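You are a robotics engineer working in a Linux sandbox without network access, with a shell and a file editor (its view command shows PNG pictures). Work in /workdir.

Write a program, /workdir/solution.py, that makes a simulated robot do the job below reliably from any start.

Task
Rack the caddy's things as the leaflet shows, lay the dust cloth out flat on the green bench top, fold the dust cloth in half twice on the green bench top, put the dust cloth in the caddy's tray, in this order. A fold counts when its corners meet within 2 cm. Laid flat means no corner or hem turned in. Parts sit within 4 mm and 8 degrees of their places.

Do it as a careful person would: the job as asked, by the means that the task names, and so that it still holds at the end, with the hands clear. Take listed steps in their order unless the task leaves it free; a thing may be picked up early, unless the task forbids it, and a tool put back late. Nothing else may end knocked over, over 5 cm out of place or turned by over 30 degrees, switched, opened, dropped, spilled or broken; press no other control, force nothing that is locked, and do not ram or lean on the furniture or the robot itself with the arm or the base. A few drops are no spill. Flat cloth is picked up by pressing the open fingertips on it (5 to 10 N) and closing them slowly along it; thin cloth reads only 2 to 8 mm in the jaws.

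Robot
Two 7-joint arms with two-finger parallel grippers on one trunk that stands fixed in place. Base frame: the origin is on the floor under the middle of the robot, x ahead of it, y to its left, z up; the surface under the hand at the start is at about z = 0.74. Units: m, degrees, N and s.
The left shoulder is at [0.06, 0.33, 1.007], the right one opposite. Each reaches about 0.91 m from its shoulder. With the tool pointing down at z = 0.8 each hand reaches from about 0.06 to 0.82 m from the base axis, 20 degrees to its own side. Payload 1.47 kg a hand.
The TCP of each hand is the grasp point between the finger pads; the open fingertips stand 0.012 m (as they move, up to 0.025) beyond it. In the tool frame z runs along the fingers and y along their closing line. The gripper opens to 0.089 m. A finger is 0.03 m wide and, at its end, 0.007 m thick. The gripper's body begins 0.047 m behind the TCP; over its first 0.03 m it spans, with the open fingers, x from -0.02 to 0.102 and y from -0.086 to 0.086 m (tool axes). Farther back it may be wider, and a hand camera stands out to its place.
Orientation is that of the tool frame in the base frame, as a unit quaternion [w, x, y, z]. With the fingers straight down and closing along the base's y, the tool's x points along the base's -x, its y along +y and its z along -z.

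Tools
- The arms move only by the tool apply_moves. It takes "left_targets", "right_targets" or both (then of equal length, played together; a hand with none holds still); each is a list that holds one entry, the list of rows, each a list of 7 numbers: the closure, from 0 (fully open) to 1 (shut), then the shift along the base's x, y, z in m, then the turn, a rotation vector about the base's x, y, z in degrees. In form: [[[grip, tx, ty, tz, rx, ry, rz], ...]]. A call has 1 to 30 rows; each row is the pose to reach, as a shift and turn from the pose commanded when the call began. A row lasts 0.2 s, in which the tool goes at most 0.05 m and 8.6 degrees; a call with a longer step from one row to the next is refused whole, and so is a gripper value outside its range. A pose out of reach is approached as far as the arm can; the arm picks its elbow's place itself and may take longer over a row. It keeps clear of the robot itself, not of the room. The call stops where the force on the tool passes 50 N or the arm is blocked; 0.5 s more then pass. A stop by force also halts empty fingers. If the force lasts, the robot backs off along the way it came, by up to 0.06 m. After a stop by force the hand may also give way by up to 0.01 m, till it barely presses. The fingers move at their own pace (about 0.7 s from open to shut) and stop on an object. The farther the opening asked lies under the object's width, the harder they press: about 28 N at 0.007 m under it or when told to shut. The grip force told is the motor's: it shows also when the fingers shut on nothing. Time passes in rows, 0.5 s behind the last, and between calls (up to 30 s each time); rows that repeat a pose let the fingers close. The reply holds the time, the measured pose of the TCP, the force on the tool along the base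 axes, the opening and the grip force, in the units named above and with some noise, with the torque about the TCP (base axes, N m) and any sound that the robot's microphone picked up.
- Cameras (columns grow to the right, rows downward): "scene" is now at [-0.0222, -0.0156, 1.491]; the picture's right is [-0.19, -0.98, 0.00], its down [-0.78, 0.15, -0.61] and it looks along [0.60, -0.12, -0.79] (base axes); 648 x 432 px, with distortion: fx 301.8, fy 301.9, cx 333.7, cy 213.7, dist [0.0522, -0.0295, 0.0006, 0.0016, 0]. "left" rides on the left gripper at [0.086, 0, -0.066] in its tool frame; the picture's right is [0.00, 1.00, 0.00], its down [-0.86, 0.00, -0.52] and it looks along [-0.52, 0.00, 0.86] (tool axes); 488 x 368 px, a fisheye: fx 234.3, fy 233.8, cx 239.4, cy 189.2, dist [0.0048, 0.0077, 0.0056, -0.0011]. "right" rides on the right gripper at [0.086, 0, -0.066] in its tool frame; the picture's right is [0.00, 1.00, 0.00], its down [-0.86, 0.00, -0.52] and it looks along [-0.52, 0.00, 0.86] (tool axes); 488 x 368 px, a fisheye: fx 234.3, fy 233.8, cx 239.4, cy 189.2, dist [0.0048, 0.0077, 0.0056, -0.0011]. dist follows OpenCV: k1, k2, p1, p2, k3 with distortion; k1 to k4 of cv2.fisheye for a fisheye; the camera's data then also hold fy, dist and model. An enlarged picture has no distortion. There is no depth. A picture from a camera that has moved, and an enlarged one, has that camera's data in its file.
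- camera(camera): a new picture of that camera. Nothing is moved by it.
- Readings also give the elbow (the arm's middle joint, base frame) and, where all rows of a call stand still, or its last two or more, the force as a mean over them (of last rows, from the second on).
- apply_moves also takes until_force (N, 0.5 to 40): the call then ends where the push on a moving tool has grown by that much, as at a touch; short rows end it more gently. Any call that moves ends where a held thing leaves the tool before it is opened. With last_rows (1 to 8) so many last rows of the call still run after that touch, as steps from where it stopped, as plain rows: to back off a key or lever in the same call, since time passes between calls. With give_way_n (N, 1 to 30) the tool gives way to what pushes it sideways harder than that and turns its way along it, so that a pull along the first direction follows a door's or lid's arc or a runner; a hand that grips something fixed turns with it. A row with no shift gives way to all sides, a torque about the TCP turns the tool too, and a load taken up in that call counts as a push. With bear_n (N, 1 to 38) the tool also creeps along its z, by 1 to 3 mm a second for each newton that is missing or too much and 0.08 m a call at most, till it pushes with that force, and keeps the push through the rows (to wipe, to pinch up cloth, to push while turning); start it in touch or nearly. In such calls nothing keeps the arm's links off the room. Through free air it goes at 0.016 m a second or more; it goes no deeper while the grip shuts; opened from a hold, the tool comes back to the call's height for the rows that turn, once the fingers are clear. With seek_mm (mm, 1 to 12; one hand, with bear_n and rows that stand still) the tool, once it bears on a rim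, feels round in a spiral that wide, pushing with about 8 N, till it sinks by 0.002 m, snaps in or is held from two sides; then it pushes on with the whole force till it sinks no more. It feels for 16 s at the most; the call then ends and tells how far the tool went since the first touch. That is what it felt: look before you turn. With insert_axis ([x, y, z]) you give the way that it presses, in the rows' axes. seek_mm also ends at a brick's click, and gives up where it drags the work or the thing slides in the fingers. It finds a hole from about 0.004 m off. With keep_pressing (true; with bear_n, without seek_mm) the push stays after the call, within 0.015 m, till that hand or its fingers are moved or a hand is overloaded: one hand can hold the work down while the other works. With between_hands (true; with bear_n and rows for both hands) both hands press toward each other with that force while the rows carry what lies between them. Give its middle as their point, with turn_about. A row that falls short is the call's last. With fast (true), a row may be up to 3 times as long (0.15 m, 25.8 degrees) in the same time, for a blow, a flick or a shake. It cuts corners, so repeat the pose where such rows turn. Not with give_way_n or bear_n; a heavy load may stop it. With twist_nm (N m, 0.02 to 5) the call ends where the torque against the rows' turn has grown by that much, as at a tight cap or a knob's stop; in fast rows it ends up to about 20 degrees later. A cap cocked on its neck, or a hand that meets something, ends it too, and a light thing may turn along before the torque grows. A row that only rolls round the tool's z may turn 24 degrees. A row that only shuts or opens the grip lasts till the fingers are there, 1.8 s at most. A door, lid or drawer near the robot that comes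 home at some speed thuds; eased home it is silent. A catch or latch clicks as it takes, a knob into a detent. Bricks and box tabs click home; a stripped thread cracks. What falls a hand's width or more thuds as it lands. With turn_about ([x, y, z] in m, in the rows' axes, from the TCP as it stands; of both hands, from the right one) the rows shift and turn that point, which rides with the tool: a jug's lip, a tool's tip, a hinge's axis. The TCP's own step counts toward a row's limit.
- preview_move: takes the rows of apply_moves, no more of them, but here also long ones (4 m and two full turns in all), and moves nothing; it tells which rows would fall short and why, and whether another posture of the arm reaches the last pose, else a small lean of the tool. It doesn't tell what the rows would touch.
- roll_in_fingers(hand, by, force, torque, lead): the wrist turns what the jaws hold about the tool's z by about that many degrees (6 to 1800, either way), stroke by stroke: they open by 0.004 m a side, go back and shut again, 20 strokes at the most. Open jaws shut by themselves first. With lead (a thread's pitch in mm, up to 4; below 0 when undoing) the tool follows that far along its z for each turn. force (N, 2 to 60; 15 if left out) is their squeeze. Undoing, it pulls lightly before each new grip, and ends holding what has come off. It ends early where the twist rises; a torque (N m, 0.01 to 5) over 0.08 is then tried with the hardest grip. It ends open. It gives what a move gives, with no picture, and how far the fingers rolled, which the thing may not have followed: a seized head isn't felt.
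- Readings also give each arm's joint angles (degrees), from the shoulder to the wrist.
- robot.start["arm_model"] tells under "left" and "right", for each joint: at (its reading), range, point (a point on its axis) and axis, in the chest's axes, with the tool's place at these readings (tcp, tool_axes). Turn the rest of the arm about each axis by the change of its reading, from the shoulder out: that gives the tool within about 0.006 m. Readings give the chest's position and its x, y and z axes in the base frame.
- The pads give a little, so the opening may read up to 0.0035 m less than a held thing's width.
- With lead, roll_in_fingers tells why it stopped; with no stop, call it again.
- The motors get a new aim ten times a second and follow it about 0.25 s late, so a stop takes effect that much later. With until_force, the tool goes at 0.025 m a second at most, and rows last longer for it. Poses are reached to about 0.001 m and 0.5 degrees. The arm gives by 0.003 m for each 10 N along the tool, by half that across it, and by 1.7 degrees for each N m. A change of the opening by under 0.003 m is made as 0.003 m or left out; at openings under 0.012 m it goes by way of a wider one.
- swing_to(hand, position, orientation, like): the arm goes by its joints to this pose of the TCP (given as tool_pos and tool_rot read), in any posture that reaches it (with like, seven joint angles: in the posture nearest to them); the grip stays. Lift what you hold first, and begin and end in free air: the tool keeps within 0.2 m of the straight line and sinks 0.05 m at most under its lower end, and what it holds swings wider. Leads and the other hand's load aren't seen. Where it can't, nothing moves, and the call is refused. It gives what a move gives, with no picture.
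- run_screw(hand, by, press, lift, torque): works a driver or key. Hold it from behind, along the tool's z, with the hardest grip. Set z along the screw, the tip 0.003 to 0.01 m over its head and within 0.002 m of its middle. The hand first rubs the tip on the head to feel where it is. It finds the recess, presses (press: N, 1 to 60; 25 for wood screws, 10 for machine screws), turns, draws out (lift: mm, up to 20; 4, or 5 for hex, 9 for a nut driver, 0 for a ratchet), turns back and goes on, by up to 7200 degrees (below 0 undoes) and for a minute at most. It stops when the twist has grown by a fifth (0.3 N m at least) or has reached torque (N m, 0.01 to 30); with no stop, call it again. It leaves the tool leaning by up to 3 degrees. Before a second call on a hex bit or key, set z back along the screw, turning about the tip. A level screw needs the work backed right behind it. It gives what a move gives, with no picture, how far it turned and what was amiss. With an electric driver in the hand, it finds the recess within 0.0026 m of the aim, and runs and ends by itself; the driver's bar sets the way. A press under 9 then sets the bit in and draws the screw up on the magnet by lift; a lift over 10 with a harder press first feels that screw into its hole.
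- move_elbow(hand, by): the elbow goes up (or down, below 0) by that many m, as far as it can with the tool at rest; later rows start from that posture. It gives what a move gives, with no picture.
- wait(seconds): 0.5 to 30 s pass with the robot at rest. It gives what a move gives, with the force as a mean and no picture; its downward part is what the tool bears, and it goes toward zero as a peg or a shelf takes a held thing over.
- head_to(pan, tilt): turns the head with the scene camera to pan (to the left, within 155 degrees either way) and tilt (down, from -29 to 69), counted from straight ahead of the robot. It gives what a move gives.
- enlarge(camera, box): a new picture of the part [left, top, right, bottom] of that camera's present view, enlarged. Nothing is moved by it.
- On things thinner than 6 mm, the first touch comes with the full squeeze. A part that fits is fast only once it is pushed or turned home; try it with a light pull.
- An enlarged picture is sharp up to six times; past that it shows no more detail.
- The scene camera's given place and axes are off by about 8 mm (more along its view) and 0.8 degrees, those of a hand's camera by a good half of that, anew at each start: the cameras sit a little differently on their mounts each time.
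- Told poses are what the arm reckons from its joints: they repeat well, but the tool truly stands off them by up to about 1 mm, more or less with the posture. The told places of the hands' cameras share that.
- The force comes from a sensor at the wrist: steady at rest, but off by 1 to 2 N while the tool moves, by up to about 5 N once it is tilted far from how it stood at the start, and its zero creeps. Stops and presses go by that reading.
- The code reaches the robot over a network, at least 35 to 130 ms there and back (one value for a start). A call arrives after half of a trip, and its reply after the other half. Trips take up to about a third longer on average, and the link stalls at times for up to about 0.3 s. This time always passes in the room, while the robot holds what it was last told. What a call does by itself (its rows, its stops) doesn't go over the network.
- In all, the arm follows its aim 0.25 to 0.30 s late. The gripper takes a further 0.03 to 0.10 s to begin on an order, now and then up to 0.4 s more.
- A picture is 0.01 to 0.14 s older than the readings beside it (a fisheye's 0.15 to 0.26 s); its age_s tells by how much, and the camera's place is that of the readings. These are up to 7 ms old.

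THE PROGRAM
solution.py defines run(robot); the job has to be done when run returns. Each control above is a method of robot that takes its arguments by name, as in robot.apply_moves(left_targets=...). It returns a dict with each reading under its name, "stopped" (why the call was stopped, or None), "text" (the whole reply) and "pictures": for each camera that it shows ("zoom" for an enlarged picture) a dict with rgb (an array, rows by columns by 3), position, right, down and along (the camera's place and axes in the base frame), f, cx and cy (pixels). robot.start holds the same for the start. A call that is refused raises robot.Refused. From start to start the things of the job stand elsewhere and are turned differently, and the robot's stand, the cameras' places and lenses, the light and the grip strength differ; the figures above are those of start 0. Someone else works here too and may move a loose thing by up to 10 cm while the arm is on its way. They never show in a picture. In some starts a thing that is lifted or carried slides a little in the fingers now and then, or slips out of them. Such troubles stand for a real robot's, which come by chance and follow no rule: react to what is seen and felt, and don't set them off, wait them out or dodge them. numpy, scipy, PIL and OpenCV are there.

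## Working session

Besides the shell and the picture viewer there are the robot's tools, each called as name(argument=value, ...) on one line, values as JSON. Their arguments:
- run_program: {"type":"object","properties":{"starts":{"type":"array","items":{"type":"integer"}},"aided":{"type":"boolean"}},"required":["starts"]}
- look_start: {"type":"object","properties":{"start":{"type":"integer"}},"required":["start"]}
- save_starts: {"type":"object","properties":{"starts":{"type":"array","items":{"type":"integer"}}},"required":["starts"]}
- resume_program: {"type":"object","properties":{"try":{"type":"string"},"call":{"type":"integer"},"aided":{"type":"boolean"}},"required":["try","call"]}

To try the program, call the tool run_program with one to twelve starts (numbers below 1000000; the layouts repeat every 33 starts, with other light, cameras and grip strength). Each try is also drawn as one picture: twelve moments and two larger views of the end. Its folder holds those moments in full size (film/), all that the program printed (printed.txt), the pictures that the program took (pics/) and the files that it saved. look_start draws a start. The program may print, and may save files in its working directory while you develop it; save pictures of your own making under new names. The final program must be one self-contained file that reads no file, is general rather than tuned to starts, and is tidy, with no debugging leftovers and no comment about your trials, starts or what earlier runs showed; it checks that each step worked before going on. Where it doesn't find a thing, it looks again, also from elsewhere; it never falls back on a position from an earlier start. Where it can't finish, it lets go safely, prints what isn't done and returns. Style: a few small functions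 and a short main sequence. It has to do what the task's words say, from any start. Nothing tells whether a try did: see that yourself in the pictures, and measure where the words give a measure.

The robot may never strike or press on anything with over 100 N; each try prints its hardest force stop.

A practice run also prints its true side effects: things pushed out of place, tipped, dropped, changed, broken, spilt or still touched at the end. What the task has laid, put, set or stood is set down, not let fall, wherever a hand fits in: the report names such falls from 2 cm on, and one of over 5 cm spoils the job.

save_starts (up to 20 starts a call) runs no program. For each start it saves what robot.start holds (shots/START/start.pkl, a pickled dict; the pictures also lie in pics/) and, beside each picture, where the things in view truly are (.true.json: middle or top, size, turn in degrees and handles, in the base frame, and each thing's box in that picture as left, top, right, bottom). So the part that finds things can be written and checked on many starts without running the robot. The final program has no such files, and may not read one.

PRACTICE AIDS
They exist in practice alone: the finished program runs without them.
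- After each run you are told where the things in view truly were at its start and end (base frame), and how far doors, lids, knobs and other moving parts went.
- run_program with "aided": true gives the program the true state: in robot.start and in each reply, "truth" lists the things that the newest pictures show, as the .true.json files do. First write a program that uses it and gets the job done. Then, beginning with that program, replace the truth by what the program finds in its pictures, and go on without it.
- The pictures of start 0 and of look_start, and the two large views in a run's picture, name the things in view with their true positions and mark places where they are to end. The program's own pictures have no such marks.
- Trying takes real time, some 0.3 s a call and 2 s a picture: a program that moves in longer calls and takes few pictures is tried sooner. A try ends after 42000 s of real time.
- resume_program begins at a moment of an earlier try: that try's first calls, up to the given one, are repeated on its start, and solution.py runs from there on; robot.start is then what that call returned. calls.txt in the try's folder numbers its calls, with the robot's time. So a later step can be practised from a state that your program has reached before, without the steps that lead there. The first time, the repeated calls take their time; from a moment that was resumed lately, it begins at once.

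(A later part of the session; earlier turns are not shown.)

```bash
cd /workdir; cat dev/src/d_rack.py; cat dev/r_1.py; cat dev/r_base.py; cat dev/r_table.py
```

```text
# ------------------------------------------------- sliding the caddy, racking

GRIP_DEPTH = 0.015  # of the fingertips under a thing's top
HOVER_Z = 0.89
HEADROOM = 0.018  # under a carried thing, which may slide down in the fingers
NUDGES = 0.0015 * np.array([(0, 0), (1, 0), (-1, 0), (0, 1), (0, -1),
                            (1, 1), (-1, 1), (-1, -1), (1, -1), (2, 0), (-2, 0)])


def gaps(pose, obstacles, load=None):
    """How far each part of the upright hand, and its load, is beside and over each column."""
    jaw = pose.width / 2
    parts = [(0, 0.015, 0.015, jaw + 0.012), (0.02, 0.015, 0.015, jaw + 0.02), (0.04, 0.02, 0.02, jaw + 0.035),
             (0.071, 0.02, 0.102, 0.086), (0.1, 0.04, 0.11, 0.086)]  # height over the tips, back, front, side
    if load:
        parts.append((GRIP_DEPTH - load.height, load.radius, load.radius, load.width / 2))
    rise, back, front, side = np.array(parts).T[..., None]
    x, y = turned(obstacles[:, :2] - pose.xy, -pose.yaw).T
    beside = np.hypot(x - x.clip(-back, front), y - y.clip(-side, side)) - obstacles[:, 2]
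    return beside, pose.z + rise - obstacles[:, 3]


def clearance(pose, obstacles):
    return np.maximum(*gaps(pose, obstacles)).min()


def clearest(pose, turns, obstacles, like):
    """The pose, turned so that the hand has room and then so that its yaw is near like."""
    poses = [pose.but(yaw=wrap(pose.yaw + turn, bearing("right", pose.xy))) for turn in turns]
    return max((p for p in poses if abs(p.yaw - bearing("right", p.xy)) < 168),
               key=lambda p: min(clearance(p, obstacles), 0.012) - 1e-5 * abs(p.yaw - like))


def riding(pose, frame, goal):
    """Where a pose that rides with the frame is once that has come to the goal."""
    turn = wrap(goal[2] - frame[2])
    x, y = goal[:2] + turned(pose.xy - frame[:2], turn)
    return pose.but(x=x, y=y, yaw=pose.yaw + turn)


def wall_hold(survey, goal):
    """A free hold on the tray's wall from which the caddy follows best to the goal."""
    way = heading(goal[:2] - survey.frame[:2])

    def cost(pose):
        ahead, aside = turned(pose.xy - placed(CADDY_MIDDLE, survey.frame), -way)
        room = min(clearance(pose, survey.obstacles()[len(CADDY_COLUMNS):]), 0.008)
        end = riding(pose, survey.frame, goal)
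        out_of_reach = sum(not reaches("right", between(pose, end, part).moved(up=0.06)) for part in (0, 0.3, 1))
        return abs(aside) - 0.1 * ahead - 20 * room + out_of_reach

    plain = (CADDY_WALLS[:, 1] < 0.09) & (abs(CADDY_WALLS[:, :2]).min(axis=1) < 0.09)  # off the rack and the corners
    return min((Pose(*wall[:2], 0.762, heading(wall[3:]) + turn, width=0.022)
                for wall in edges_at(CADDY_WALLS[plain], survey.frame) for turn in (-90, 90)), key=cost)


def slide_caddy(rig, survey, goal):
    """Slides the caddy till its frame is at the goal; gives the survey made there."""
    for _ in range(5):
        if distance(goal[:2], survey.frame[:2]) < 0.012 and abs(wrap(goal[2] - survey.frame[2])) < 10:
            return survey
        hold = wall_hold(survey, goal)
        rig.move({"right": [in_reach("right", hold.but(z=HOVER_Z + 0.02))]}, rest=1)
        frame = fit_caddy(rig.view("right"), survey.frame)
        if frame is not None and distance(frame[:2], survey.frame[:2]) < 0.004:
            rig.move({"right": [hold.moved(up=0.06), hold.moved(up=0.022)]})
            if not rig.move({"right": hold}, until_force=5):
                rig.grip("right", 0)
                if rig.holds("right", 0.008):
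                    rig.move({"right": riding(hold.but(width=0), survey.frame, goal)}, step=0.012, turn=2)
                    frame = goal
            rig.let_go("right", hold.width, HOVER_Z + 0.02)
        survey = survey_caddy(rig, survey.frame if frame is None else frame, survey.racked)
    raise Failed("the caddy could not be slid to its place")


def racking_spot(survey, edge):
    """The caddy's nearest frame, nearer or to the right, where the upright hand reaches all over it."""
    places = placed([thing.place for thing in THINGS], survey.frame)
    spots = np.vstack([places, *(spot[:2] for spot in survey.loose.values())])

    def cost(shift):
        too_far = distance(spots + shift, SHOULDER["right"][:2]).max() - 0.685
        overhang = edge - shift[0] - min(placed(CADDY_MIDDLE, survey.frame)[0] - 0.08, places[:, 0].min() + 0.02)
        return distance(shift, 0) + 10 * max(too_far, 0) + 20 * max(overhang, 0)

    return survey.frame + (*min(-grid((0.15, 0.15), 0.15, 0.005).reshape(-1, 2), key=cost), 0)


def free_hold(thing, spot, obstacles, like):
    hold = Pose(*spot[:2], spot[3] - GRIP_DEPTH, spot[2], width=thing.width + 0.014)
    return clearest(hold, thing.turns, obstacles, like)


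def make_room(rig, thing, hold, obstacles):
    """Draws a hemmed-in tape by its top to a spot nearby where the fingers fit round it."""
    def merit(shift):
        way = np.linspace(hold.xy, hold.xy + shift, 4)[1:, None]
        overlap = thing.radius - np.min(distance(way, obstacles[:, :2]) - obstacles[:, 2])
        room = clearance(free_hold(thing, (*way[-1, 0], 0, hold.z + GRIP_DEPTH), obstacles, hold.yaw), obstacles)
        return min(room, 0.006) - max(overlap, 0) - 0.03 * distance(shift, 0)

    shift = max((length * unit(angle) for length in (0.015, 0.03, 0.045) for angle in range(0, 360, 20)), key=merit)
    start = clearest(hold.but(width=0.024).moved(up=GRIP_DEPTH), range(0, 360, 10), obstacles, hold.yaw)
    draw(rig, {"right": start.moved(shift)}, {"right": shift})
    rig.move({"right": rig.pose("right").but(z=HOVER_Z)})


def take(rig, thing, survey):
    """Picks the thing up; tells whether that worked."""
    spot = survey.loose[thing]
    top, obstacles = spot[3], survey.obstacles(spot[:2])
    hold = free_hold(thing, spot, obstacles, rig.pose("right").yaw)
    if top < WALL_Z and clearance(hold, obstacles) < 0:
        make_room(rig, thing, hold, obstacles)
        return False
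    rig.move({"right": in_reach("right", hold.moved(-CAMERA_OFFSET * unit(hold.yaw)).but(z=HOVER_Z))}, rest=1)
    seen = find_top(rig.view("right"), thing, top, spot[:2], 0.01)
    if seen is None or distance(seen[:2], spot[:2]) > 0.008:
        return False
    hold = hold.but(x=seen[0], y=seen[1], yaw=hold.yaw if thing.round else wrap(seen[2], hold.yaw, 180))
    rig.move({"right": [hold.but(z=HOVER_Z), hold.but(z=top + 0.012)]})
    if not rig.move({"right": hold}, until_force=5):
        rig.grip("right", thing.width - thing.squeeze)
        if rig.holds("right", thing.width):
            return True
    rig.let_go("right", hold.width, HOVER_Z)
    return False


def carry(rig, thing, end, survey):
    """Carries the held thing to over this pose, on the way that lets it stay lowest."""
    start, obstacles = rig.pose("right").moved(up=0.015), survey.obstacles(survey.loose[thing][:2])

    def lift_at(pose):
        beside, over = gaps(pose, obstacles, thing)
        return np.max(HEADROOM - over, where=beside < 0.006, initial=0)

    def way(via):
        poses = [Pose(*p).but(z=start.z) for p in (*np.linspace(start, via, 9), *np.linspace(via, end, 9)[1:])]
        lifts = np.maximum.accumulate([0, *map(lift_at, poses[1:]), end.z - start.z])
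        return [p.moved(up=lift) for k, p in enumerate(poses) for lift in lifts[k:k + 2]]

    def cost(poses):
        return distance(np.diff(poses, axis=0)[:, :2], 0) @ (np.array(poses)[1:, 2] - start.z + 0.03) ** 3

    vias = [start.but(x=x, y=y, yaw=yaw) for x, y in grid((start.xy + end.xy) / 2, 0.09, 0.0125).reshape(-1, 2)
            for yaw in np.linspace(start.yaw, end.yaw, 3) if reaches("right", Pose(x, y, end.z, yaw))]
    poses = min(map(way, vias), key=cost)
    rig.move({"right": [p for p, q in zip(poses, [None, *poses]) if p != q]}, step=0.025, rest=1)


def insert(rig, thing, seat):
    """Lowers the held thing into its place, feeling round for the hole or pin; tells whether it went in."""
    entry = seat.moved(up=thing.entry - thing.seat)
    rim = entry.z + 0.003
    for nudge in turned(NUDGES, seat.yaw):
        if not rig.holds("right", thing.width):
            return False
        now = rig.pose("right")
        rig.move({"right": [now.moved(up=0.004), entry.moved(nudge).but(z=min(now.z + 0.004, entry.z + HEADROOM))]})
        if not rig.move({"right": entry.moved(nudge, -0.006)}, step=0.002, until_force=3):
            rig.move({"right": seat.moved(nudge, -0.002)}, until_force=6)
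        if rig.pose("right").z < min(rim - 0.0085, seat.z + 0.02):
            return True
        rim = rig.pose("right").z
        if rim > entry.z + 0.005:  # it has slid in the fingers
            break
    return False


def over_place(rig, thing, survey):
    """Carries the held thing to over its place; gives the pose in which it will sit there."""
    for _ in range(3):
        now, place = rig.pose("right"), placed(thing.place, survey.frame)
        seat = Pose(*place, thing.seat + thing.height - GRIP_DEPTH, survey.frame[2], width=thing.width + 0.01)
        seat = clearest(seat, thing.turns, survey.obstacles(place), now.yaw).but(width=now.width)
        carry(rig, thing, seat.moved(up=thing.entry - thing.seat + HEADROOM), survey)
        frame = fit_caddy(rig.view("right"), survey.frame)
        shift = np.zeros(2) if frame is None else placed(thing.place, frame) - place
        if distance(shift, 0) < 0.006:
            break
        survey.follow(frame)
    return seat.moved(0.7 * shift)


def put(rig, thing, survey):
    """Sets the held thing down in its place or, failing that, back where it stood; tells whether it went in."""
    grasp = rig.pose("right")
    seated = insert(rig, thing, over_place(rig, thing, survey))
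    if not seated and rig.holds("right", thing.width):
        back = grasp.moved(survey.loose[thing][:2] - grasp.xy)
        carry(rig, thing, back.moved(up=HEADROOM), survey)
        rig.move({"right": back.moved(up=-0.012)}, step=0.002, until_force=3)
    rig.let_go("right", thing.width + 0.01, HOVER_Z)
    return seated


def rack_things(rig, survey, edge):
    """Racks the things in the leaflet's order; gives the last survey."""
    for _ in range(3 * len(THINGS)):
        survey = slide_caddy(rig, survey, racking_spot(survey, edge))
        thing = next((thing for thing in THINGS if thing not in survey.racked), None)
        if thing is None:
            return survey
        if thing not in survey.loose:
            raise Failed(f"the {thing.name} was not found")
        seated = take(rig, thing, survey) and put(rig, thing, survey)
        survey = survey_caddy(rig, survey.frame, survey.racked + [thing] * seated)
    raise Failed("not all things could be racked")

def run(robot):
    rig,zone,strip=begin(robot)
    way = strip[2]
    grip_hem(rig, "left", hem_hold("left", zone, placed((0, FLAP - CLOTH / 2), strip)[1]))
    near, far = rig.pose("left"), rig.pose("right").but(lean_x=0, lean_y=0)
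    shots(rig,'grip')
    def mirrored(pose, spring):
        return (*placed(turned(pose.xy - strip[:2], -way) * (1, -1) + spring, strip), BENCH_Z)
    near_goal = Pose(*mirrored(near, (0, -0.005)), 270 + 2 * way, *min(near.lean_x, 38) * unit(2 * way), 0)
    far_goal = Pose(*mirrored(far, (-0.005, -0.013)), far.yaw - 180, width=0)
    print('strip frame',[ (turned(p.xy-strip[:2],-way)*1000).round(1) for p in (near,far,near_goal,far_goal)])
    def pair(share, turn, *heights):
        left, right = (between(a, b, share).but(z=BENCH_Z + z, yaw=between(a, b, turn).yaw)
                       for a, b, z in zip((near, far), (near_goal, far_goal), heights))
        slack = 0.012 * np.sin(np.pi * turn)
        return {"left": left, "right": in_reach("right", right.moved(-slack * unit(way)))}
    rise = ((0.02, 0.1, 0.025, 0.025), (0.1, 0.35, 0.065, 0.065), (0.25, 0.6, 0.11, 0.095), (0.5, 0.85, 0.13, 0.115))
    fall = ((0.6, 0.95, 0.126, 0.111), (0.75, 1, 0.108, 0.093), (0.9, 1, 0.072, 0.06), (0.97, 1, 0.048, 0.038),
            (1, 1, 0.034, 0.026), (1, 1, 0.016, 0.016))
    for keys in (rise, fall[:3], fall[3:]):
        follow(rig, [pair(*key) for key in keys], step=0.02, roll=True); shots(rig,'at %s'%(keys[-1],))
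    free_crease(rig, "right"); shots(rig,'far free')
    free_hem(rig, "left", -unit(way)); shots(rig,'near free')
    withdraw(rig); see_packet(rig,zone)

def shots(rig,tag):
    if not hasattr(rig,'head'): rig.head=rig.view('scene')
    X=np.r_[ZONE.edge+0.08,ZONE.y+0.04,0.78]; u,v=rig.head.pixels(X); k=302*0.15/distance(X,rig.head.position)
    rig.call('enlarge',camera='scene',box=[int(max(0,u-1.5*k)),int(max(0,v-k)),int(min(648,u+1.5*k)),int(min(432,v+k))]); _corners(rig,'K '+tag)
    rig.view('left'); rig.view('right'); _log(rig,tag,SIDE)
def begin(robot):
    global ZONE
    rig=Rig(robot); rig.widths.update(left=0.024,right=0); p=rig.pose('left')
    s=min(TABLE,key=lambda s:distance(placed((0,CLOTH/2),TABLE[s][0]),p.xy+CAMERA_OFFSET*unit(p.yaw)))
    ZONE=Zone(*TABLE[s][1]); X0[0]=ZONE.edge; print('try',s,ZONE)
    return rig,ZONE,np.array(TABLE[s][0])
TABLE= {739: ([0.49285, -0.04962, -8.33805], [(0.5029), (-0.0703)]), 733: ([0.33987, -0.01233, -8.16914], [(0.3491), (-0.0319)]), 729: ([0.38965, 0.02158, -8.32452], [(0.3997), (0.0009)]), 717: ([0.44025, -0.03792, -8.16236], [(0.4503), (-0.0586)]), 744: ([0.49366, -0.02899, -7.58463], [(0.5007), (-0.0496)]), 740: ([0.24102, -0.03174, -7.33311], [(0.2515), (-0.049)])}
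```

```bash
cd /workdir; cat dev/src/a_base.py dev/src/e_sight.py dev/src/g_job.py
```

```text
"""Racks the paint caddy's things, then spreads, folds and stows the dust cloth.

Lengths are in metres and angles in degrees, in the base frame unless said otherwise.
"""
import re
from contextlib import suppress
from dataclasses import dataclass
from typing import NamedTuple

import cv2
import numpy as np
from scipy.ndimage import map_coordinates
from scipy.spatial.transform import Rotation

BENCH_Z = 0.74
OPEN = 0.089
TIP = 0.0245  # from the TCP to the ends of the shut fingers
CAMERA_OFFSET = 0.086  # from the fingers to the hand's camera
SIDE = {"left": 1, "right": -1}
SHOULDER = {"left": np.array([0.06, 0.33, 1.007]), "right": np.array([0.06, -0.33, 1.007])}


class Failed(Exception):
    """A step did not work."""


# ------------------------------------------------------------------ geometry

def unit(angle):
    return np.array([np.cos(np.radians(angle)), np.sin(np.radians(angle))])


def heading(vector):
    return np.degrees(np.arctan2(vector[1], vector[0]))


def wrap(angle, about=0.0, period=360.0):
    return (angle - about + period / 2) % period - period / 2 + about


def distance(a, b):
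    return np.linalg.norm(np.subtract(a, b), axis=-1)


def turned(points, angle):
    return np.asarray(points) @ np.array([unit(angle), unit(angle + 90)])


def placed(points, frame):
    """Points given in a frame (x, y, yaw), in the base frame."""
    return turned(points, frame[2]) + frame[:2]


class Pose(NamedTuple):
    """A hand: its fingertips, the side its camera is on, the way its fingers lean, its opening."""
    x: float
    y: float
    z: float
    yaw: float
    lean_x: float = 0.0
    lean_y: float = 0.0
    width: float = OPEN

    @property
    def xy(self):
        return np.array(self[:2])

    @property
    def rotation(self):
        lean = Rotation.from_rotvec([self.lean_y, -self.lean_x, 0], degrees=True)
        return lean * Rotation.from_euler("xz", [180, self.yaw], degrees=True)

    @property
    def tcp(self):
        return self[:3] - self.rotation.apply([0, 0, TIP])

    def but(self, **changes):
        return self._replace(**changes)

    def moved(self, xy=(0, 0), up=0.0):
        return self.but(x=self.x + xy[0], y=self.y + xy[1], z=self.z + up)

    def leaning(self, lean):
        return self.but(lean_x=self.lean_x + lean[0], lean_y=self.lean_y + lean[1])


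def between(start, end, share):
    return Pose(*np.add(start, share * np.subtract(end, start)))


def bearing(hand, xy):
    return heading(xy - SHOULDER[hand][:2])


def reaches(hand, pose):
    """Whether the arm can stretch or fold to this pose without winding up its wrist."""
    axis = pose.rotation.apply([0, 0, 1])
    wrist = pose.tcp - 0.247 * axis - SHOULDER[hand]
    stretch = np.hypot(wrist @ axis, np.linalg.norm(np.cross(wrist, axis)) - 0.076)
    return 0.18 < stretch < 0.635 and abs(wrap(pose.yaw - bearing(hand, pose.xy))) < 168


def in_reach(hand, pose, way=None, headroom=0.0):
    """The pose, leaning outward or inward (or along way) no more than reaching it takes."""
    way = unit(bearing(hand, pose.xy)) if way is None else way
    leans = (pose.leaning(angle * way) for angle in sorted(range(-30, 60, 2), key=abs))
    return next((p for p in leans if reaches(hand, p.moved(up=headroom))), pose.leaning(45 * way))


# -------------------------------------------------------------------- robot

class Rig:
    """The robot, moved by absolute poses, with what is known about its cameras."""

    def __init__(self, robot):
        self.robot = robot
        self.readings = dict(robot.start)
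        self.widths = dict.fromkeys(SIDE, OPEN)
        self.mounts = {camera: np.zeros(6) for camera in ("scene", *SIDE)}
        self.gains = {}

    def call(self, tool, **arguments):
        try:
            reply = getattr(self.robot, tool)(**arguments)
        except self.robot.Refused as refusal:
            raise Failed(f"{tool} was refused: {refusal}") from None
        self.readings.update(reply)
        return reply

    def pose(self, hand):
        rotation = Rotation.from_quat(np.roll(self.readings[hand + "_tool_rot"], -1))
        fingers = rotation.apply([0, 0, 1])
        tip = self.readings[hand + "_tool_pos"] + TIP * fingers
        lean = unit(heading(fingers)) * np.degrees(np.arctan2(np.hypot(*fingers[:2]), -fingers[2]))
        upright = Rotation.from_rotvec([-lean[1], lean[0], 0], degrees=True) * rotation
        yaw = wrap(heading(upright.apply([1, 0, 0])), bearing(hand, tip[:2]))
        return Pose(*tip, yaw, *lean, self.widths[hand])

    def gap(self, hand):
        return self.readings[hand + "_gripper_width"]

    def presses(self, hand):
        return self.readings[hand + "_grip_force"] > 1.5

    def holds(self, hand, width):
        """Whether the jaws press on something about this wide."""
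        return self.presses(hand) and 0.6 * width < self.gap(hand) < width + 0.003

    def empty(self, hand):
        """Whether the fingers have shut on nothing."""
        return self.gap(hand) < 0.0006

    def move(self, paths, step=0.044, turn=8.0, rest=0, roll=False, resumes=12, **options):
        """Leads each hand through its pose or list of poses. Tells whether until_force ended it.

        A hand never turns its camera toward its own shoulder, unless roll asks for the shortest turns.
        """
        keys = np.stack([np.vstack([self.pose(hand), path]) for hand, path in paths.items()], axis=1)
        for k, hand in enumerate(paths):
            yaws = [wrap(key[3], bearing(hand, key[:2])) for key in keys[:, k]]
            keys[:, k, 3] = np.unwrap(yaws, period=360) if roll else yaws
        rows = []
        for a, b in zip(keys, keys[1:]):
            count = max(1, distance(a[:, :3], b[:, :3]).max() / step, distance(a[:, 3:6], b[:, 3:6]).max() / turn)
            rows += list(np.linspace(a, b, int(np.ceil(count)) + 1)[1:])
        rows += [keys[-1]] * rest
        origin = keys[0]
        while rows:
            count = next((n for n, row in enumerate(rows) if n == 30 or abs(row - origin)[:, 3].max() > 160), len(rows))
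            stop = self._play(list(paths), origin, rows[:count], options) or ""
            if "left the tool" in stop and resumes:  # callers check their grip once the move is over
                left = np.array(rows[int(re.search(r"row (\d+)", stop)[1]) - 1:])
                return self.move(dict(zip(paths, left.swapaxes(0, 1))), step, turn, 0, roll, resumes - 1, **options)
            if "as much as was asked" in stop:
                return True
            if stop:
                raise Failed(stop)
            origin, rows = rows[count - 1], rows[count:]
        return False

    def _play(self, hands, origin, rows, options):
        targets = {}
        for k, hand in enumerate(hands):
            start, poses = Pose(*origin[k]), [Pose(*row[k]) for row in rows]
            targets[hand + "_targets"] = [np.array([
                [np.clip(1 - p.width / OPEN, 0, 1), *(p.tcp - start.tcp),
                 *(p.rotation * start.rotation.inv()).as_rotvec(degrees=True)] for p in poses]).tolist()]
            self.widths[hand] = poses[-1].width
        return self.call("apply_moves", **targets, **options)["stopped"]

    def grip(self, hand, width):
        self.move({hand: self.pose(hand).but(width=width)})

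    def let_go(self, hand, width, height):
        self.grip(hand, width)
        pose = self.pose(hand)
        self.move({hand: [pose.moved(up=0.03), in_reach(hand, pose.but(z=max(height, pose.z + 0.04)))]})

    def swing(self, hand, pose, like=None):
        """Goes to the pose by the joints; where the arm finds no way, both ends move to its own side."""
        way, aside = bearing(hand, pose.xy), (0, 0.03 * SIDE[hand])
        like = like or [-SIDE[hand] * way, 10, 0, 100, 0, 70, SIDE[hand] * wrap(pose.yaw - way)]
        for _ in range(4):
            with suppress(Failed):
                return self.call("swing_to", hand=hand, position=pose.tcp.tolist(), like=[float(a) for a in like],
                                 orientation=np.roll(pose.rotation.as_quat(), 1).tolist())
            self.move({hand: in_reach(hand, self.pose(hand).moved(aside, 0.04))})
            pose = pose.moved(aside)
        raise Failed(f"the {hand} arm found no way")

    def park(self, hand):
        self.swing(hand, Pose(0.22, 0.68 * SIDE[hand], 1.06, 65 * SIDE[hand]))

    def view(self, camera, box=None):
        if box is None:
            picture = self.call("camera", camera=camera)["pictures"][camera]
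        else:
            picture = self.call("enlarge", camera=camera, box=box)["pictures"]["zoom"]
        view = View(picture, self.mounts[camera])
        if camera not in self.gains:
            self.gains[camera] = BENCH_COLOUR / bench_colour(view)
        view.rgb *= self.gains[camera]
        return view


# --------------------------------------------------------- seeing the cloth

CLOTH = 0.34  # its side
CLOTH_COLOUR = (170, 102, 32)
AWAY, LEFT = np.eye(2)
NEAR, FAR = -1, 1


class Outline:
    """The cloth's outline on the plane z: its area, its corners and the rectangle of its sides.

    Wood and floor in the shade are nearly as orange, so the window (centre, half, yaw) should leave them out,
    unless the cloth is evenly lit and darkest, a share of the brightest red, tells them apart.
    """

    def __init__(self, view, centre, half, z, yaw=0.0, darkest=0.0):
        points = placed(grid(0, half, 0.001), np.r_[centre, yaw])
        rgb = cv2.GaussianBlur(view.plan(points, z), (0, 0), 1.0)
        mask = (likeness(rgb, CLOTH_COLOUR, 0.42) > 0.5) & (rgb[..., 0] >= darkest * np.percentile(rgb[..., 0], 90))
        mask = cv2.morphologyEx(mask.astype(np.uint8), cv2.MORPH_OPEN, np.ones((5, 5)))
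        mask = cv2.morphologyEx(mask, cv2.MORPH_CLOSE, np.ones((15, 15)))
        contours, _ = cv2.findContours(mask, cv2.RETR_EXTERNAL, cv2.CHAIN_APPROX_NONE)
        contour = max(contours, key=cv2.contourArea, default=None)
        self.area = 0 if contour is None else cv2.contourArea(contour) * 1e-6
        if self.area < 0.1 * min(CLOTH ** 2, mask.size * 1e-6):
            raise Failed("the cloth was not found")
        self.rim = points[contour[:, 0, 1], contour[:, 0, 0]]
        middle, _, angle = cv2.minAreaRect(np.float32(1000 * self.rim))
        box = np.r_[np.array(middle) / 1000, wrap(angle, 0, 90)]
        local = turned(self.rim - box[:2], -box[2])
        central = abs(local) < 0.7 * local.max(axis=0)
        sides = np.array([[np.median(local[central[:, 1 - k] & (sign * local[:, k] > 0), k]) for k in (0, 1)]
                          for sign in (-1, 1)])
        self.centre, self.yaw, self.size = placed(sides.mean(axis=0), box), box[2], sides[1] - sides[0]

    def point(self, away, left):
        return placed((away, left), np.r_[self.centre, self.yaw])

    def corner(self, end, side):
        return self.rim[np.argmax(self.rim @ turned((end, 1.3 * side), self.yaw))]

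    def square_corner(self, guess):
        """Where the two hems cross that run along the axes of this frame from near its origin."""
        local = turned(self.rim - guess[:2], -guess[2])
        hems = [local[(abs(local[:, k]) < 0.018) & (abs(abs(local[:, 1 - k]) - 0.028) < 0.008), k] for k in (0, 1)]
        return placed([np.median(hem) if hem.size else 0 for hem in hems], guess)

    def near_side(self, y):
        return np.median([self.rim[abs(self.rim[:, 1] - y - step) < 0.002, 0].min() for step in (-0.01, 0, 0.01)])

    def dent(self):
        """How far the worst corner or hem falls short of the spread cloth's."""
        local = abs(turned(self.rim - self.centre, -self.yaw))
        corners = [distance(self.rim, self.point(end * CLOTH / 2, side * CLOTH / 2)).min()
                   for end in (NEAR, FAR) for side in SIDE.values()]
        return max(CLOTH / 2 - local.max(axis=1).min(), *corners, *(CLOTH - self.size))


def bench_edge(view, y):
    """Where the bench's green top begins."""
    points = grid((0.45, y), (0.27, 0.2), 0.001)
    rgb = view.plan(points, BENCH_Z)
    green = np.percentile(rgb @ [-1, 2, -1] / (rgb.sum(axis=2) + 1), 60, axis=0) > 0.09
    first = np.flatnonzero(np.convolve(green, np.ones(20), "valid") == 20)
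    if not first.size:
        raise Failed("the bench was not found")
    return points[0, first[0], 0] + 0.006


def nearest_obstacle(view, zone):
    """The nearest point where the bare bench ends behind the zone."""
    points = grid((zone.edge + 0.35, zone.y), (0.1, CLOTH / 2 + 0.015), 0.002)
    covered = likeness(cv2.GaussianBlur(view.plan(points, BENCH_Z), (0, 0), 1.0), BENCH_COLOUR, 0.19) < 0.5
    covered = cv2.erode(covered.astype(np.uint8), np.ones((13, 3), np.uint8), anchor=(0, 6))
    covered[:, -1] = 1
    row = covered.argmax(axis=1).argmin()
    return points[row, covered[row].argmax()]


# ------------------------------------------------------------------ the job

def clear_zone(rig, survey, edge):
    """Makes room for the spread cloth between its heap and the caddy; gives that zone and the new survey."""
    caddy_limit = placed(CADDY_CORNERS, survey.frame)[:, 1].max() + CLOTH / 2 + 0.05
    y = min(find_heap(rig, edge).rim[:, 1].min() - CLOTH / 2 - 0.045, np.clip(caddy_limit, -0.05, 0))
    survey = slide_caddy(rig, survey, survey.frame - (0, max(caddy_limit - y, 0), 0))
    zone = Zone(bench_edge(look_down(rig, np.array([edge + 0.15, y])), y), y)
    push_back_leaflet(rig, zone)
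    return zone, survey


def fold_twice(rig, zone, outline):
    """Folds the spread cloth; gives the outline of the packet."""
    pinch_middle(rig, outline)
    fold_again(rig, zone, fold_once(rig, zone))
    withdraw(rig)
    return see_packet(rig, zone)


def stow_packet(rig, zone, survey):
    """Lays the folded cloth in the caddy's tray; gives the survey made before."""
    survey = survey_caddy(rig, survey.frame, survey.racked)
    lift_packet(rig, draw_to_edge(rig, zone))
    carry_packet(rig, survey)
    lay_packet(rig, survey.frame)
    tray = survey.frame[:2]
    laid = Outline(look_down(rig, tray, bearing("right", tray)), tray, 0.105, TRAY_Z + 0.005, survey.frame[2])
    if laid.area < 0.15 * CLOTH ** 2:
        raise Failed("the cloth does not lie in the tray")
    return survey


def do_job(rig):
    """Does the steps one after another, pausing after each."""
    rig.park("left")
    survey = survey_caddy(rig, calibrate(rig))
    home, edge = survey.frame, bench_edge(rig.view("scene"), 0)
    survey = rack_things(rig, survey, edge)
    yield
    zone, survey = clear_zone(rig, survey, edge)
    outline = spread_cloth(rig, zone)
    yield
    fold_twice(rig, zone, outline)
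    yield
    survey = stow_packet(rig, zone, survey)
    yield
    slide_caddy(rig, survey, home)
    yield


def run(robot):
    rig = Rig(robot)
    to_do = ["rack the things", "lay the cloth flat", "fold it twice", "put it in the tray", "slide the caddy back"]
    try:
        for _ in do_job(rig):
            to_do.pop(0)
    except Exception as failure:
        print(f"Stopped, because {failure}. Not done: {', '.join(to_do)}.")
        with suppress(Failed):
            set_down(rig)
    for hand in SIDE:
        with suppress(Failed):
            rig.park(hand)
```

```bash
cd /workdir; cat dev/m_057.py; cat dev/m_050.py; cat dev/build.sh; cat dev/pw.py 2>/dev/null || cat pw.py; ls dev | head -100; ls runs | tail -30
```

```text
STARTS=[1089+k for k in (0,2,4,7,10,12,14,16,19,22,27,32)]
K=STARTS.index(START) if START in STARTS else int(os.environ.get('K',0))
SKEW=[6,11,16][K%3]; VARIANT='s%02d'%SKEW
def look(rig,tag):
    rig.call('enlarge',camera='scene',box=[100,100,548,400]); _corners(rig,'K '+tag)
def zoom(rig,xy,r,z=0.745):
    if not hasattr(rig,'head'): rig.head=rig.view('scene')
    X=np.r_[xy,z]; u,v=rig.head.pixels(X); k=302*r/distance(X,rig.head.position)
    rig.call('enlarge',camera='scene',box=[int(max(0,u-1.5*k)),int(max(0,v-k)),int(min(648,u+1.5*k)),int(min(432,v+k))])
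_cc=check_cloth_held
def check_cloth_held(rig,hands):
    who=sys._getframe(1).f_code.co_name
    if who=='fold_again': rig.view('left'); _corners(rig,'K s1')
    _cc(rig,hands)
def do_job(rig):
    rig.park("left")
    rig.call("head_to", pan=0, tilt=50)
    survey = survey_caddy(rig, calibrate(rig, find_caddy(rig)))
    edge = bench_edge(rig.view("scene"), 0)
    zone, survey = clear_zone(rig, survey, edge)
    packet=fold_twice(rig, zone, spread_cloth(rig, zone))
    withdraw(rig); rig.park('right'); zoom(rig,packet.centre,0.1)
    yield

VARIANT='f'
def look(rig,tag):
    rig.call('enlarge',camera='scene',box=[100,100,548,400]); _corners(rig,'K '+tag)
_gh=grip_hem
def grip_hem(rig,hand,hold):
    _gh(rig,hand,hold)
    if hand=='right': look(rig,'grip2')
_cc=check_cloth_held
def check_cloth_held(rig,hands):
    who=sys._getframe(1).f_code.co_name
    if who=='fold_again': rig.view('left'); _corners(rig,'K s1')
    if who=='lay_packet': rig.view('right'); _tray(rig,'K laid')
    _cc(rig,hands)
#!/bin/bash
# usage: build.sh MAIN.py  (dev build)
cd /workdir; cat dev/src/[a-y]_*.py dev/debug.py "$@" > solution.py; python3 -c "import ast;ast.parse(open('solution.py').read())"
"""pw.py RUN,..: strip before (blue outline) over the packet after the second fold, in the strip's frame"""
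import sys,glob,json,cv2,numpy as np,pickle,os
from multiprocessing import Pool
import final_v8 as S
from pv import load,pics
def bal(V):
    g=S.BENCH_COLOUR/S.bench_colour(V[0])
    return g
def cal(run,s):
    d=f'/workdir/runs/{run}_start{s}/pics'
    V=[load(f) for f in sorted(glob.glob(d+'/*_right.png')) if not f.split('/')[-1].startswith('000')][:3]
    g=bal(V)
    for v in V: v.rgb*=g
    c=V[0].position[:2]+V[0].axes[2][:2]*0.25
    for v in V:
        frame,mount,share=S.fit_edges(V,S.woodiness,S.CADDY_EDGES,S.search_caddy(v,c,0.2),(10,6,4,3,2),0.004)
        if share>0.5: break
    return g,mount,share,frame
def one(a):
    run,s=a
    try:
        flat,L,pk=pics(run,s); g,mount,share,_=cal(run,s)
        v=load(pk); v.mount=mount; v.rgb*=g
        V=[load(f) for f in L]; g=bal(V)
        for w in V: w.rgb*=g
        # guess from the camera places
        gl=(V[0].position[:2]+V[2].position[:2])/2; guess=np.r_[gl-S.turned((0,S.CLOTH/2),-7),-7]
        def corner(w,side):
            q=np.r_[S.placed((0,side*S.CLOTH/2),guess),-7]
            return S.Outline(w,q[:2],0.045,0.742,-7,darkest=0.55).square_corner(q)
        l,r,ag=corner(V[0],1),corner(V[1],-1),corner(V[2],1)
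        strip=np.r_[(r+ag)/2,S.heading(l-r)-90]
        B=np.mean([S.Outline(w,S.placed((0.09,0.15),strip),(0.12,0.05),0.744,strip[2]).corner(1,1) for w in (V[0],V[2])],0)
        loc=lambda p:S.turned(p-strip[:2],-strip[2])*1000
        pts=S.placed(S.grid((0.085,0.09),(0.12,0.125),0.001),strip)
        im=np.ascontiguousarray(v.plan(pts,0.746).transpose(1,0,2)[::-1,::-1,::-1].clip(0,255).astype(np.uint8))
        px=lambda q:(int(215-q[1]),int(205-q[0]))
        for p in (B,(l+ag)/2): cv2.circle(im,px(loc(p)),3,(255,0,0),-1)
        cv2.line(im,px((-30,0)),px((200,0)),(255,255,255),1)
        cv2.putText(im,f'{s} {strip[2]:.1f}',(60,120),0,.6,(255,255,255),2)
        o=S.Outline(v,S.placed((0.085,0.09),strip),0.13,0.746,strip[2]); R=loc(o.rim)
        top=R[(R[:,0]>125)&(R[:,0]<150)][:,1].max(); cre=R[(R[:,0]>125)&(R[:,0]<150)][:,1].min(); cn=R[(R[:,0]>20)&(R[:,0]<45)][:,1].min()
        return s,im[:240,:250],f'{s} share {share:.2f} way {strip[2]:5.1f} shift {(strip[:2]-guess[:2]).round(3)*1000} near {loc((l+ag)/2).round()} B {loc(B).round()} top y {top:.0f} crease far {cre:.0f} near {cn:.0f}'
    except Exception as e: return s,np.zeros((240,250,3),np.uint8),f'{s} {e!r}'
if __name__=='__main__':
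    A=[(r,d.split('start')[-1]) for r in sys.argv[1].split(',') for d in sorted(glob.glob(f'/workdir/runs/{r}_start*'))]
    with Pool(8) as p: R=p.map(one,A)
    for r in R: print(r[2])
    T=[r[1] for r in R]; T+=[T[0]*0]*(-len(T)%6)
    cv2.imwrite('/tmp/a.png',np.vstack([np.hstack(T[i:i+6]) for i in range(0,len(T),6)]))
br.py
brief.py
build.sh
bundle.py
cam.py
cl0.py
cl1.py
cl2.py
cl3.py
cl4.py
cu.py
cz.py
debug.py
dr.py
e_sight_054.py
ed.py
ends.txt
f_cloth_019.py
f_cloth_020.py
f_cloth_021.py
f_cloth_023.py
f_cloth_024.py
f_cloth_025.py
f_cloth_038.py
f_cloth_045.py
f_cloth_054.py
f_cloth_058.py
fake.py
final.sh
final_v1.py
final_v3.py
final_v4.py
final_v5.py
final_v6.py
final_v7.py
final_v8.py
fs.py
fz.py
judge.py
k.py
k2.py
kc.sh
kcheck.py
kin.py
l.py
l2.py
last.sh
lib0.py
load.py
logs.sh
lost.py
lz.py
m_029.py
m_034.py
m_035.py
m_036.py
m_037.py
m_044.py
m_045.py
m_048.py
m_049.py
m_050.py
m_051.py
m_052.py
m_056.py
m_057.py
m_062.py
m_14.py
m_all.py
m_cloth.py
m_drop.py
m_kin.py
m_r1.py
m_r2.py
m_rack.py
m_sl.py
m_sv.py
m_sw.py
m_turn.py
maps.py
mo.py
multi.py
mz.py
mz2.py
nat.py
old027
pc.py
pc2.py
pf.py
pk.py
plans.py
pv.py
pw.py
px.py
py
py2.py
pz.py
r_1.py
r_base.py
r_table.py
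063_start716
063_start717
063_start718
063_start719
063_start720
064_start721
064_start722
064_start723
064_start724
064_start725
064_start726
064_start727
064_start728
064_start729
064_start730
064_start731
064_start732
065_start733
065_start734
065_start735
065_start736
065_start737
065_start738
065_start739
065_start740
065_start741
065_start742
065_start743
065_start744
066_start739
```

```bash
cd /workdir/dev; cat rv.py; ./py rv.py 066 3; cat ../runs/066_start739/log.txt | cut -c1-260 | head -40; cat debug.py
```

```text
import sys,cv2,glob,numpy as np
d=glob.glob(f'/workdir/runs/{sys.argv[1]}_start*')[0]
P=[f for f in sorted(glob.glob(d+'/pics/*.png')) if 'scene' not in f and not f.split('/')[-1].startswith('000')]
T=[]
for f in P:
    a=cv2.resize(cv2.imread(f),(400,290),interpolation=cv2.INTER_AREA); cv2.putText(a,f.split('/')[-1][:-4],(4,20),0,.6,(255,255,255),2); T.append(a)
n=int(sys.argv[2]); T=T[int(sys.argv[3]) if len(sys.argv)>3 else 0:]; T+=[T[0]*0]*(-len(T)%n)
cv2.imwrite('/tmp/a.png',np.vstack([np.hstack(T[i:i+n]) for i in range(0,len(T),n)]))
VARIANT 0
try 739 Zone(edge=0.5029, y=-0.0703)
hem t=449.6 l:[0.5022, -0.1971, 0.7463] [90.0, 51.0, -0.0] F[-0.2, -0.1, 1.6] T[-0.04, -0.35, 0.02] w0.0029 g28.2 
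  K grip true [[14, 123, 1], [12, 112, 2], [-27, -217, 29], [-23, -213, 24]] top 0.769 open 0.51 spread 342
grip t=449.6 l:[0.5022, -0.1971, 0.7463] [90.0, 51.0, -0.0] F[-0.2, -0.1, 1.6] T[-0.04, -0.35, 0.02] w0.0029 g28.2 r:[0.6234, -0.2147, 0.7519] [83.0, 0.0, -0.0] F[-0.4, -0.4, 0.0] T[0.07, -0.02, -0.01] w0.0029 g5.4 
strip frame [array([  30.7, -144.6]), array([ 153.1, -144.4]), array([ 30.7, 139.6]), array([148.1, 131.4])]
  K at (0.5, 0.85, 0.13, 0.115) true [[15, 123, 1], [13, 113, 2], [3, -39, 159], [10, -39, 155]] top 0.899 open 0.29 spread 162
at (0.5, 0.85, 0.13, 0.115) t=454.8 l:[0.5223, -0.056, 0.8677] [-131.0, 44.0, -6.0] F[0.0, 0.0, -1.6] T[-0.07, -0.36, 0.02] w0.0029 g27.8 r:[0.6352, -0.0779, 0.8552] [-70.0, -0.0, -0.0] F[-1.7, -0.2, -0.3] T[0.07, 0.03, 0.01] w0.0029 g4.6 
  K at (0.9, 1, 0.072, 0.06) true [[16, 123, 1], [13, 113, 2], [19, 78, 100], [25, 79, 95]] top 0.84 open 0.24 spread 45
at (0.9, 1, 0.072, 0.06) t=457.4 l:[0.5391, 0.0559, 0.8125] [-107.0, 38.0, -10.0] F[2.0, -0.7, -1.0] T[-0.03, -0.29, 0.02] w0.0029 g28.0 r:[0.6545, 0.0324, 0.7994] [-97.0, 0.0, 0.0] F[-2.9, 0.3, 0.0] T[0.09, 0.07, 0.02] w0.0029 g5.0 
  K at (1, 1, 0.016, 0.016) true [[15, 123, 1], [12, 112, 3], [25, 106, 44], [31, 107, 39]] top 0.784 open 0.23 spread 23
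at (1, 1, 0.016, 0.016) t=459.1 l:[0.5441, 0.084, 0.7571] [-107.0, 36.0, -11.0] F[2.1, -0.5, 0.3] T[-0.07, -0.35, 0.03] w0.0029 g28.0 r:[0.6592, 0.0598, 0.7582] [-98.0, 2.0, 1.0] F[-2.8, 0.2, 2.5] T[0.09, 0.06, 0.02] w0.0029 g5.0 
  K far free true [[12, 121, 1], [9, 111, 2], [24, 106, 44], [30, 107, 39]] top 0.784 open 0.24 spread 23
far free t=462.7 l:[0.5435, 0.0833, 0.7562] [-107.0, 36.0, -11.0] F[-0.4, 0.1, 1.4] T[-0.1, -0.31, 0.06] w0.0029 g27.9 r:[0.6888, 0.0588, 0.8166] [-97.0, 7.0, 4.0] F[-0.3, -0.7, -0.5] T[0.13, -0.04, -0.01] w0.0241 g0.0 
  K near free true [[12, 121, 1], [10, 111, 2], [-5, 114, 2], [3, 115, 6]] top 0.766 open 0.26 spread 18
near free t=466.6 l:[0.5199, 0.0858, 0.8248] [-107.0, 36.0, -11.0] F[-1.0, -0.1, -1.3] T[-0.05, -0.25, 0.09] w0.0296 g0.0 r:[0.6891, 0.0588, 0.8167] [-97.0, 7.0, 4.0] F[-0.6, -0.3, -0.4] T[0.06, -0.09, -0.02] w0.0241 g0.1 
seen t 477.8 c [80. 43.] size [173. 158.] yaw -4.0 area 0.23 dent 182
   true [[12, 121, 1], [10, 111, 2], [-5, 114, 2], [3, 115, 6]] top 0.766 open 0.26 spread 18


import os,sys
np.set_printoptions(suppress=True,precision=4,linewidth=200)
START=int('0'+''.join(c for c in os.getcwd().split('start')[-1].split('_')[0] if c.isdigit()))
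X0=[0]; SCORES=[]
def note(*a): print(*[round(float(x),4) if isinstance(x,(float,np.floating)) else x for x in a])
def _log(s,tag='',hands=('right',)):
    r=s.readings; print(f"{tag} t={r['t']}",*[f"{h[0]}:{np.round(s.pose(h)[:3],4).tolist()} {np.round(s.pose(h)[3:6]).tolist()} F{r[h+'_contact_force']} T{r[h+'_torque']} w{r[h+'_gripper_width']} g{r[h+'_grip_force']}" for h in hands],r.get('sound',''))
def _true(s,n): return [t for t in s.readings.get('truth',[]) if t['name']==n]
def _items(s): return [t for t in s.readings.get('truth',[]) if any(w in t['name'] for w in('pot','tape','sleeve','sponge')) and 'goal' not in t['name']]
def _audit(s,sv):
    print('survey t',s.readings['t'],'racked',len(sv.racked),'loose',len(sv.loose),sv.frame)
    T=_true(s,"caddy's tray")
    if T:
        f=np.r_[T[0]['top'][:2],T[0]['yaw']]; print('  cerr',((sv.frame-f)[:2]*1000).round(1),round(wrap(sv.frame[2]-f[2]),1),'items',' '.join(f"{t['name'][:2]}{tuple(int(round(x)) for x in turned(t['centre'][:2]-f[:2],-f[2])*1000)}".replace(' ','')+(f"T{t['tilt']}z{round((t['centre'][2]-.746)*1000)}" if t['tilt']>3 else "") for t in sorted(_items(s),key=lambda t:t['name'])))
        for th,sp in sv.loose.items():
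            c=[t for t in _items(s) if all(w in t['name'] for w in th.name.split())]
            e=min([distance(t['centre'][:2],sp[:2]) for t in c],default=9)
            if e>0.006: print('NOTE WRONG',th.name,round(e,4))
def _corners(s,tag):
    T=_true(s,'dust cloth')
    if T:
        C=np.array(T[0]['own_corners']); x0=X0[0]
        print(' ',tag,'true',((C-[x0,0,.74])*1000).round().astype(int).tolist(),'top',T[0]['top_z'],'open',T[0]['lies_open'],'spread',round(1000*max(distance(a[:2],b[:2]) for a in C for b in C)))
def _seen(s,o):
    print('seen t',s.readings['t'],'c',((o.centre-[X0[0],0])*1000).round(),'size',(o.size*1000).round(),'yaw',round(o.yaw,1),'area',round(o.area/CLOTH**2,3),'dent',round(o.dent()*1000)); _corners(s,'')
def _tray(s,tag):
    T=_true(s,'dust cloth'); K=_true(s,"caddy's tray")
    if T and K:
        C=np.array(T[0]['own_corners']); L=np.c_[turned(C[:,:2]-K[0]['top'][:2],-K[0]['yaw']),C[:,2]-.746]
        print(tag,'t',s.readings['t'],'true',(L*1000).round().astype(int).tolist(),'top',T[0]['top_z'],'open',T[0]['lies_open'],'spread',round(1000*max(distance(a,b) for a in C for b in C)))
def after(name,owner=None):
    def deco(hook):
        old=getattr(owner,name) if owner else globals()[name]
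        def wrapped(*a,**k):
            try: r=old(*a,**k)
            except Failed as e:
                if not hasattr(e,'told'): e.told=1; print('FAILED in',name,e)
                raise
            hook(r,*a,**k); return r
        setattr(owner,name,wrapped) if owner else globals().__setitem__(name,wrapped)
    return deco
RIG=[0]
@after('__init__',Rig)
def _(r,s,robot):
    RIG[0]=s
    if '/runs/' in os.getcwd(): sys.stdout=open('log.txt','w',buffering=1)
    note('VARIANT',globals().get('VARIANT',0)); T=_true(s,'green bench top'); X0[0]=T[0]['top'][0]-.32 if T else 0
@after('call',Rig)
def _(r,s,tool,**k):
    if r.get('stopped') and 'as much as' not in r['stopped']: print('STOPPED',r['stopped'][:120])
@after('move',Rig)
def _(r,s,paths,*a,**k):
    if not k.get('until_force') and not k.get('bear_n'):
        for h,p in paths.items():
            p=Pose(*np.atleast_2d(p)[-1]); q=s.pose(h); e=distance(p[:3],q[:3]); t=np.degrees((p.rotation*q.rotation.inv()).magnitude())
            if e>0.008 or t>2: print('SHORT',h,sys._getframe(2).f_code.co_name,np.round(p,3),round(e,3),round(t),s.readings[h+'_joint angles'])
@after('__init__',Survey)
def _(r,sv,*a): _audit(RIG[0],sv)
@after('calibrate')
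def _(r,s): note('mount',s.mounts['right']*1000)
@after('take')
def _(r,s,thing,sv): _log(s,f'take {thing.name} {r}')
@after('insert')
def _(r,s,thing,seat): _log(s,'insert ok' if r else 'PUT BACK' if s.holds('right',thing.width) else 'LOST')
@after('rack_things')
def _(r,s,sv,e): note('RACKED',s.readings['t'])
@after('clear_zone')
def _(r,s,sv,e): note('zone',*r[0],'true',X0[0])
@after('nearest_obstacle')
def _(r,v,z): note('nudged' if r[0]<=z.edge+CLOTH+.017 else 'foot',r-[X0[0],0])
@after('pinch')
def _(r,s,holds,gap): _log(s,'pinched',holds)
@after('hang_and_lay')
def _(r,s,z): note('taut')
@after('see_cloth')
def _(r,s,z): _seen(s,r)
@after('spread_cloth')
def _(r,s,z): note('FLAT')
@after('see_corner')
def _(r,s,strip,side,turn): print('corner',side,turn,((r[0]-[X0[0],0])*1000).round(1).tolist())
@after('see_strip')
def _(r,s,strip): note('strip',np.r_[r[:2]-[X0[0],0],r[2]],'guess',np.r_[strip[:2]-[X0[0],0],strip[2]],'corners [0 0]'); _corners(s,'peek')
@after('grip_hem')
def _(r,s,hand,hold): _log(s,'hem',[hand])
@after('see_packet')
def _(r,s,z): _seen(s,r)
@after('fold_twice')
def _(r,s,z,o): note('FOLD2')
@after('draw_to_edge')
def _(r,s,z): note('PUSHED')
@after('stow_packet')
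def _(r,s,z,sv): _tray(s,'INTRAY')
@after('set_down')
def _(r,s): note('NOTE set down')
_run=run
def run(robot):
    _run(robot); s=RIG[0]; s.view('scene'); _tray(s,'HOME')
def peek(s,xy,r,z=0.76):
    if not hasattr(s,'head'): s.head=s.view('scene')
    X=np.r_[xy,z]; u,v=s.head.pixels(X); k=302*r/distance(X,s.head.position)
    s.call('enlarge',camera='scene',box=[int(max(0,u-1.5*k)),int(max(0,v-k)),int(min(648,u+1.5*k)),int(min(432,v+k))]); _corners(s,'peek')

def closeup(s,xy,r):
    u,v=s.view('right').pixels(np.r_[xy,.745]); u=np.clip(u,r,488-r); v=np.clip(v,r,368-r)
    with suppress(Failed): s.call('enlarge',camera='right',box=[int(u-r),int(v-r),int(u+r),int(v+r)])
@after('fold_twice')
def _(r,s,z,o): closeup(s,r.centre,70)
@after('stow_packet')
def _(r,s,z,sv): closeup(s,r.frame[:2],80)
```

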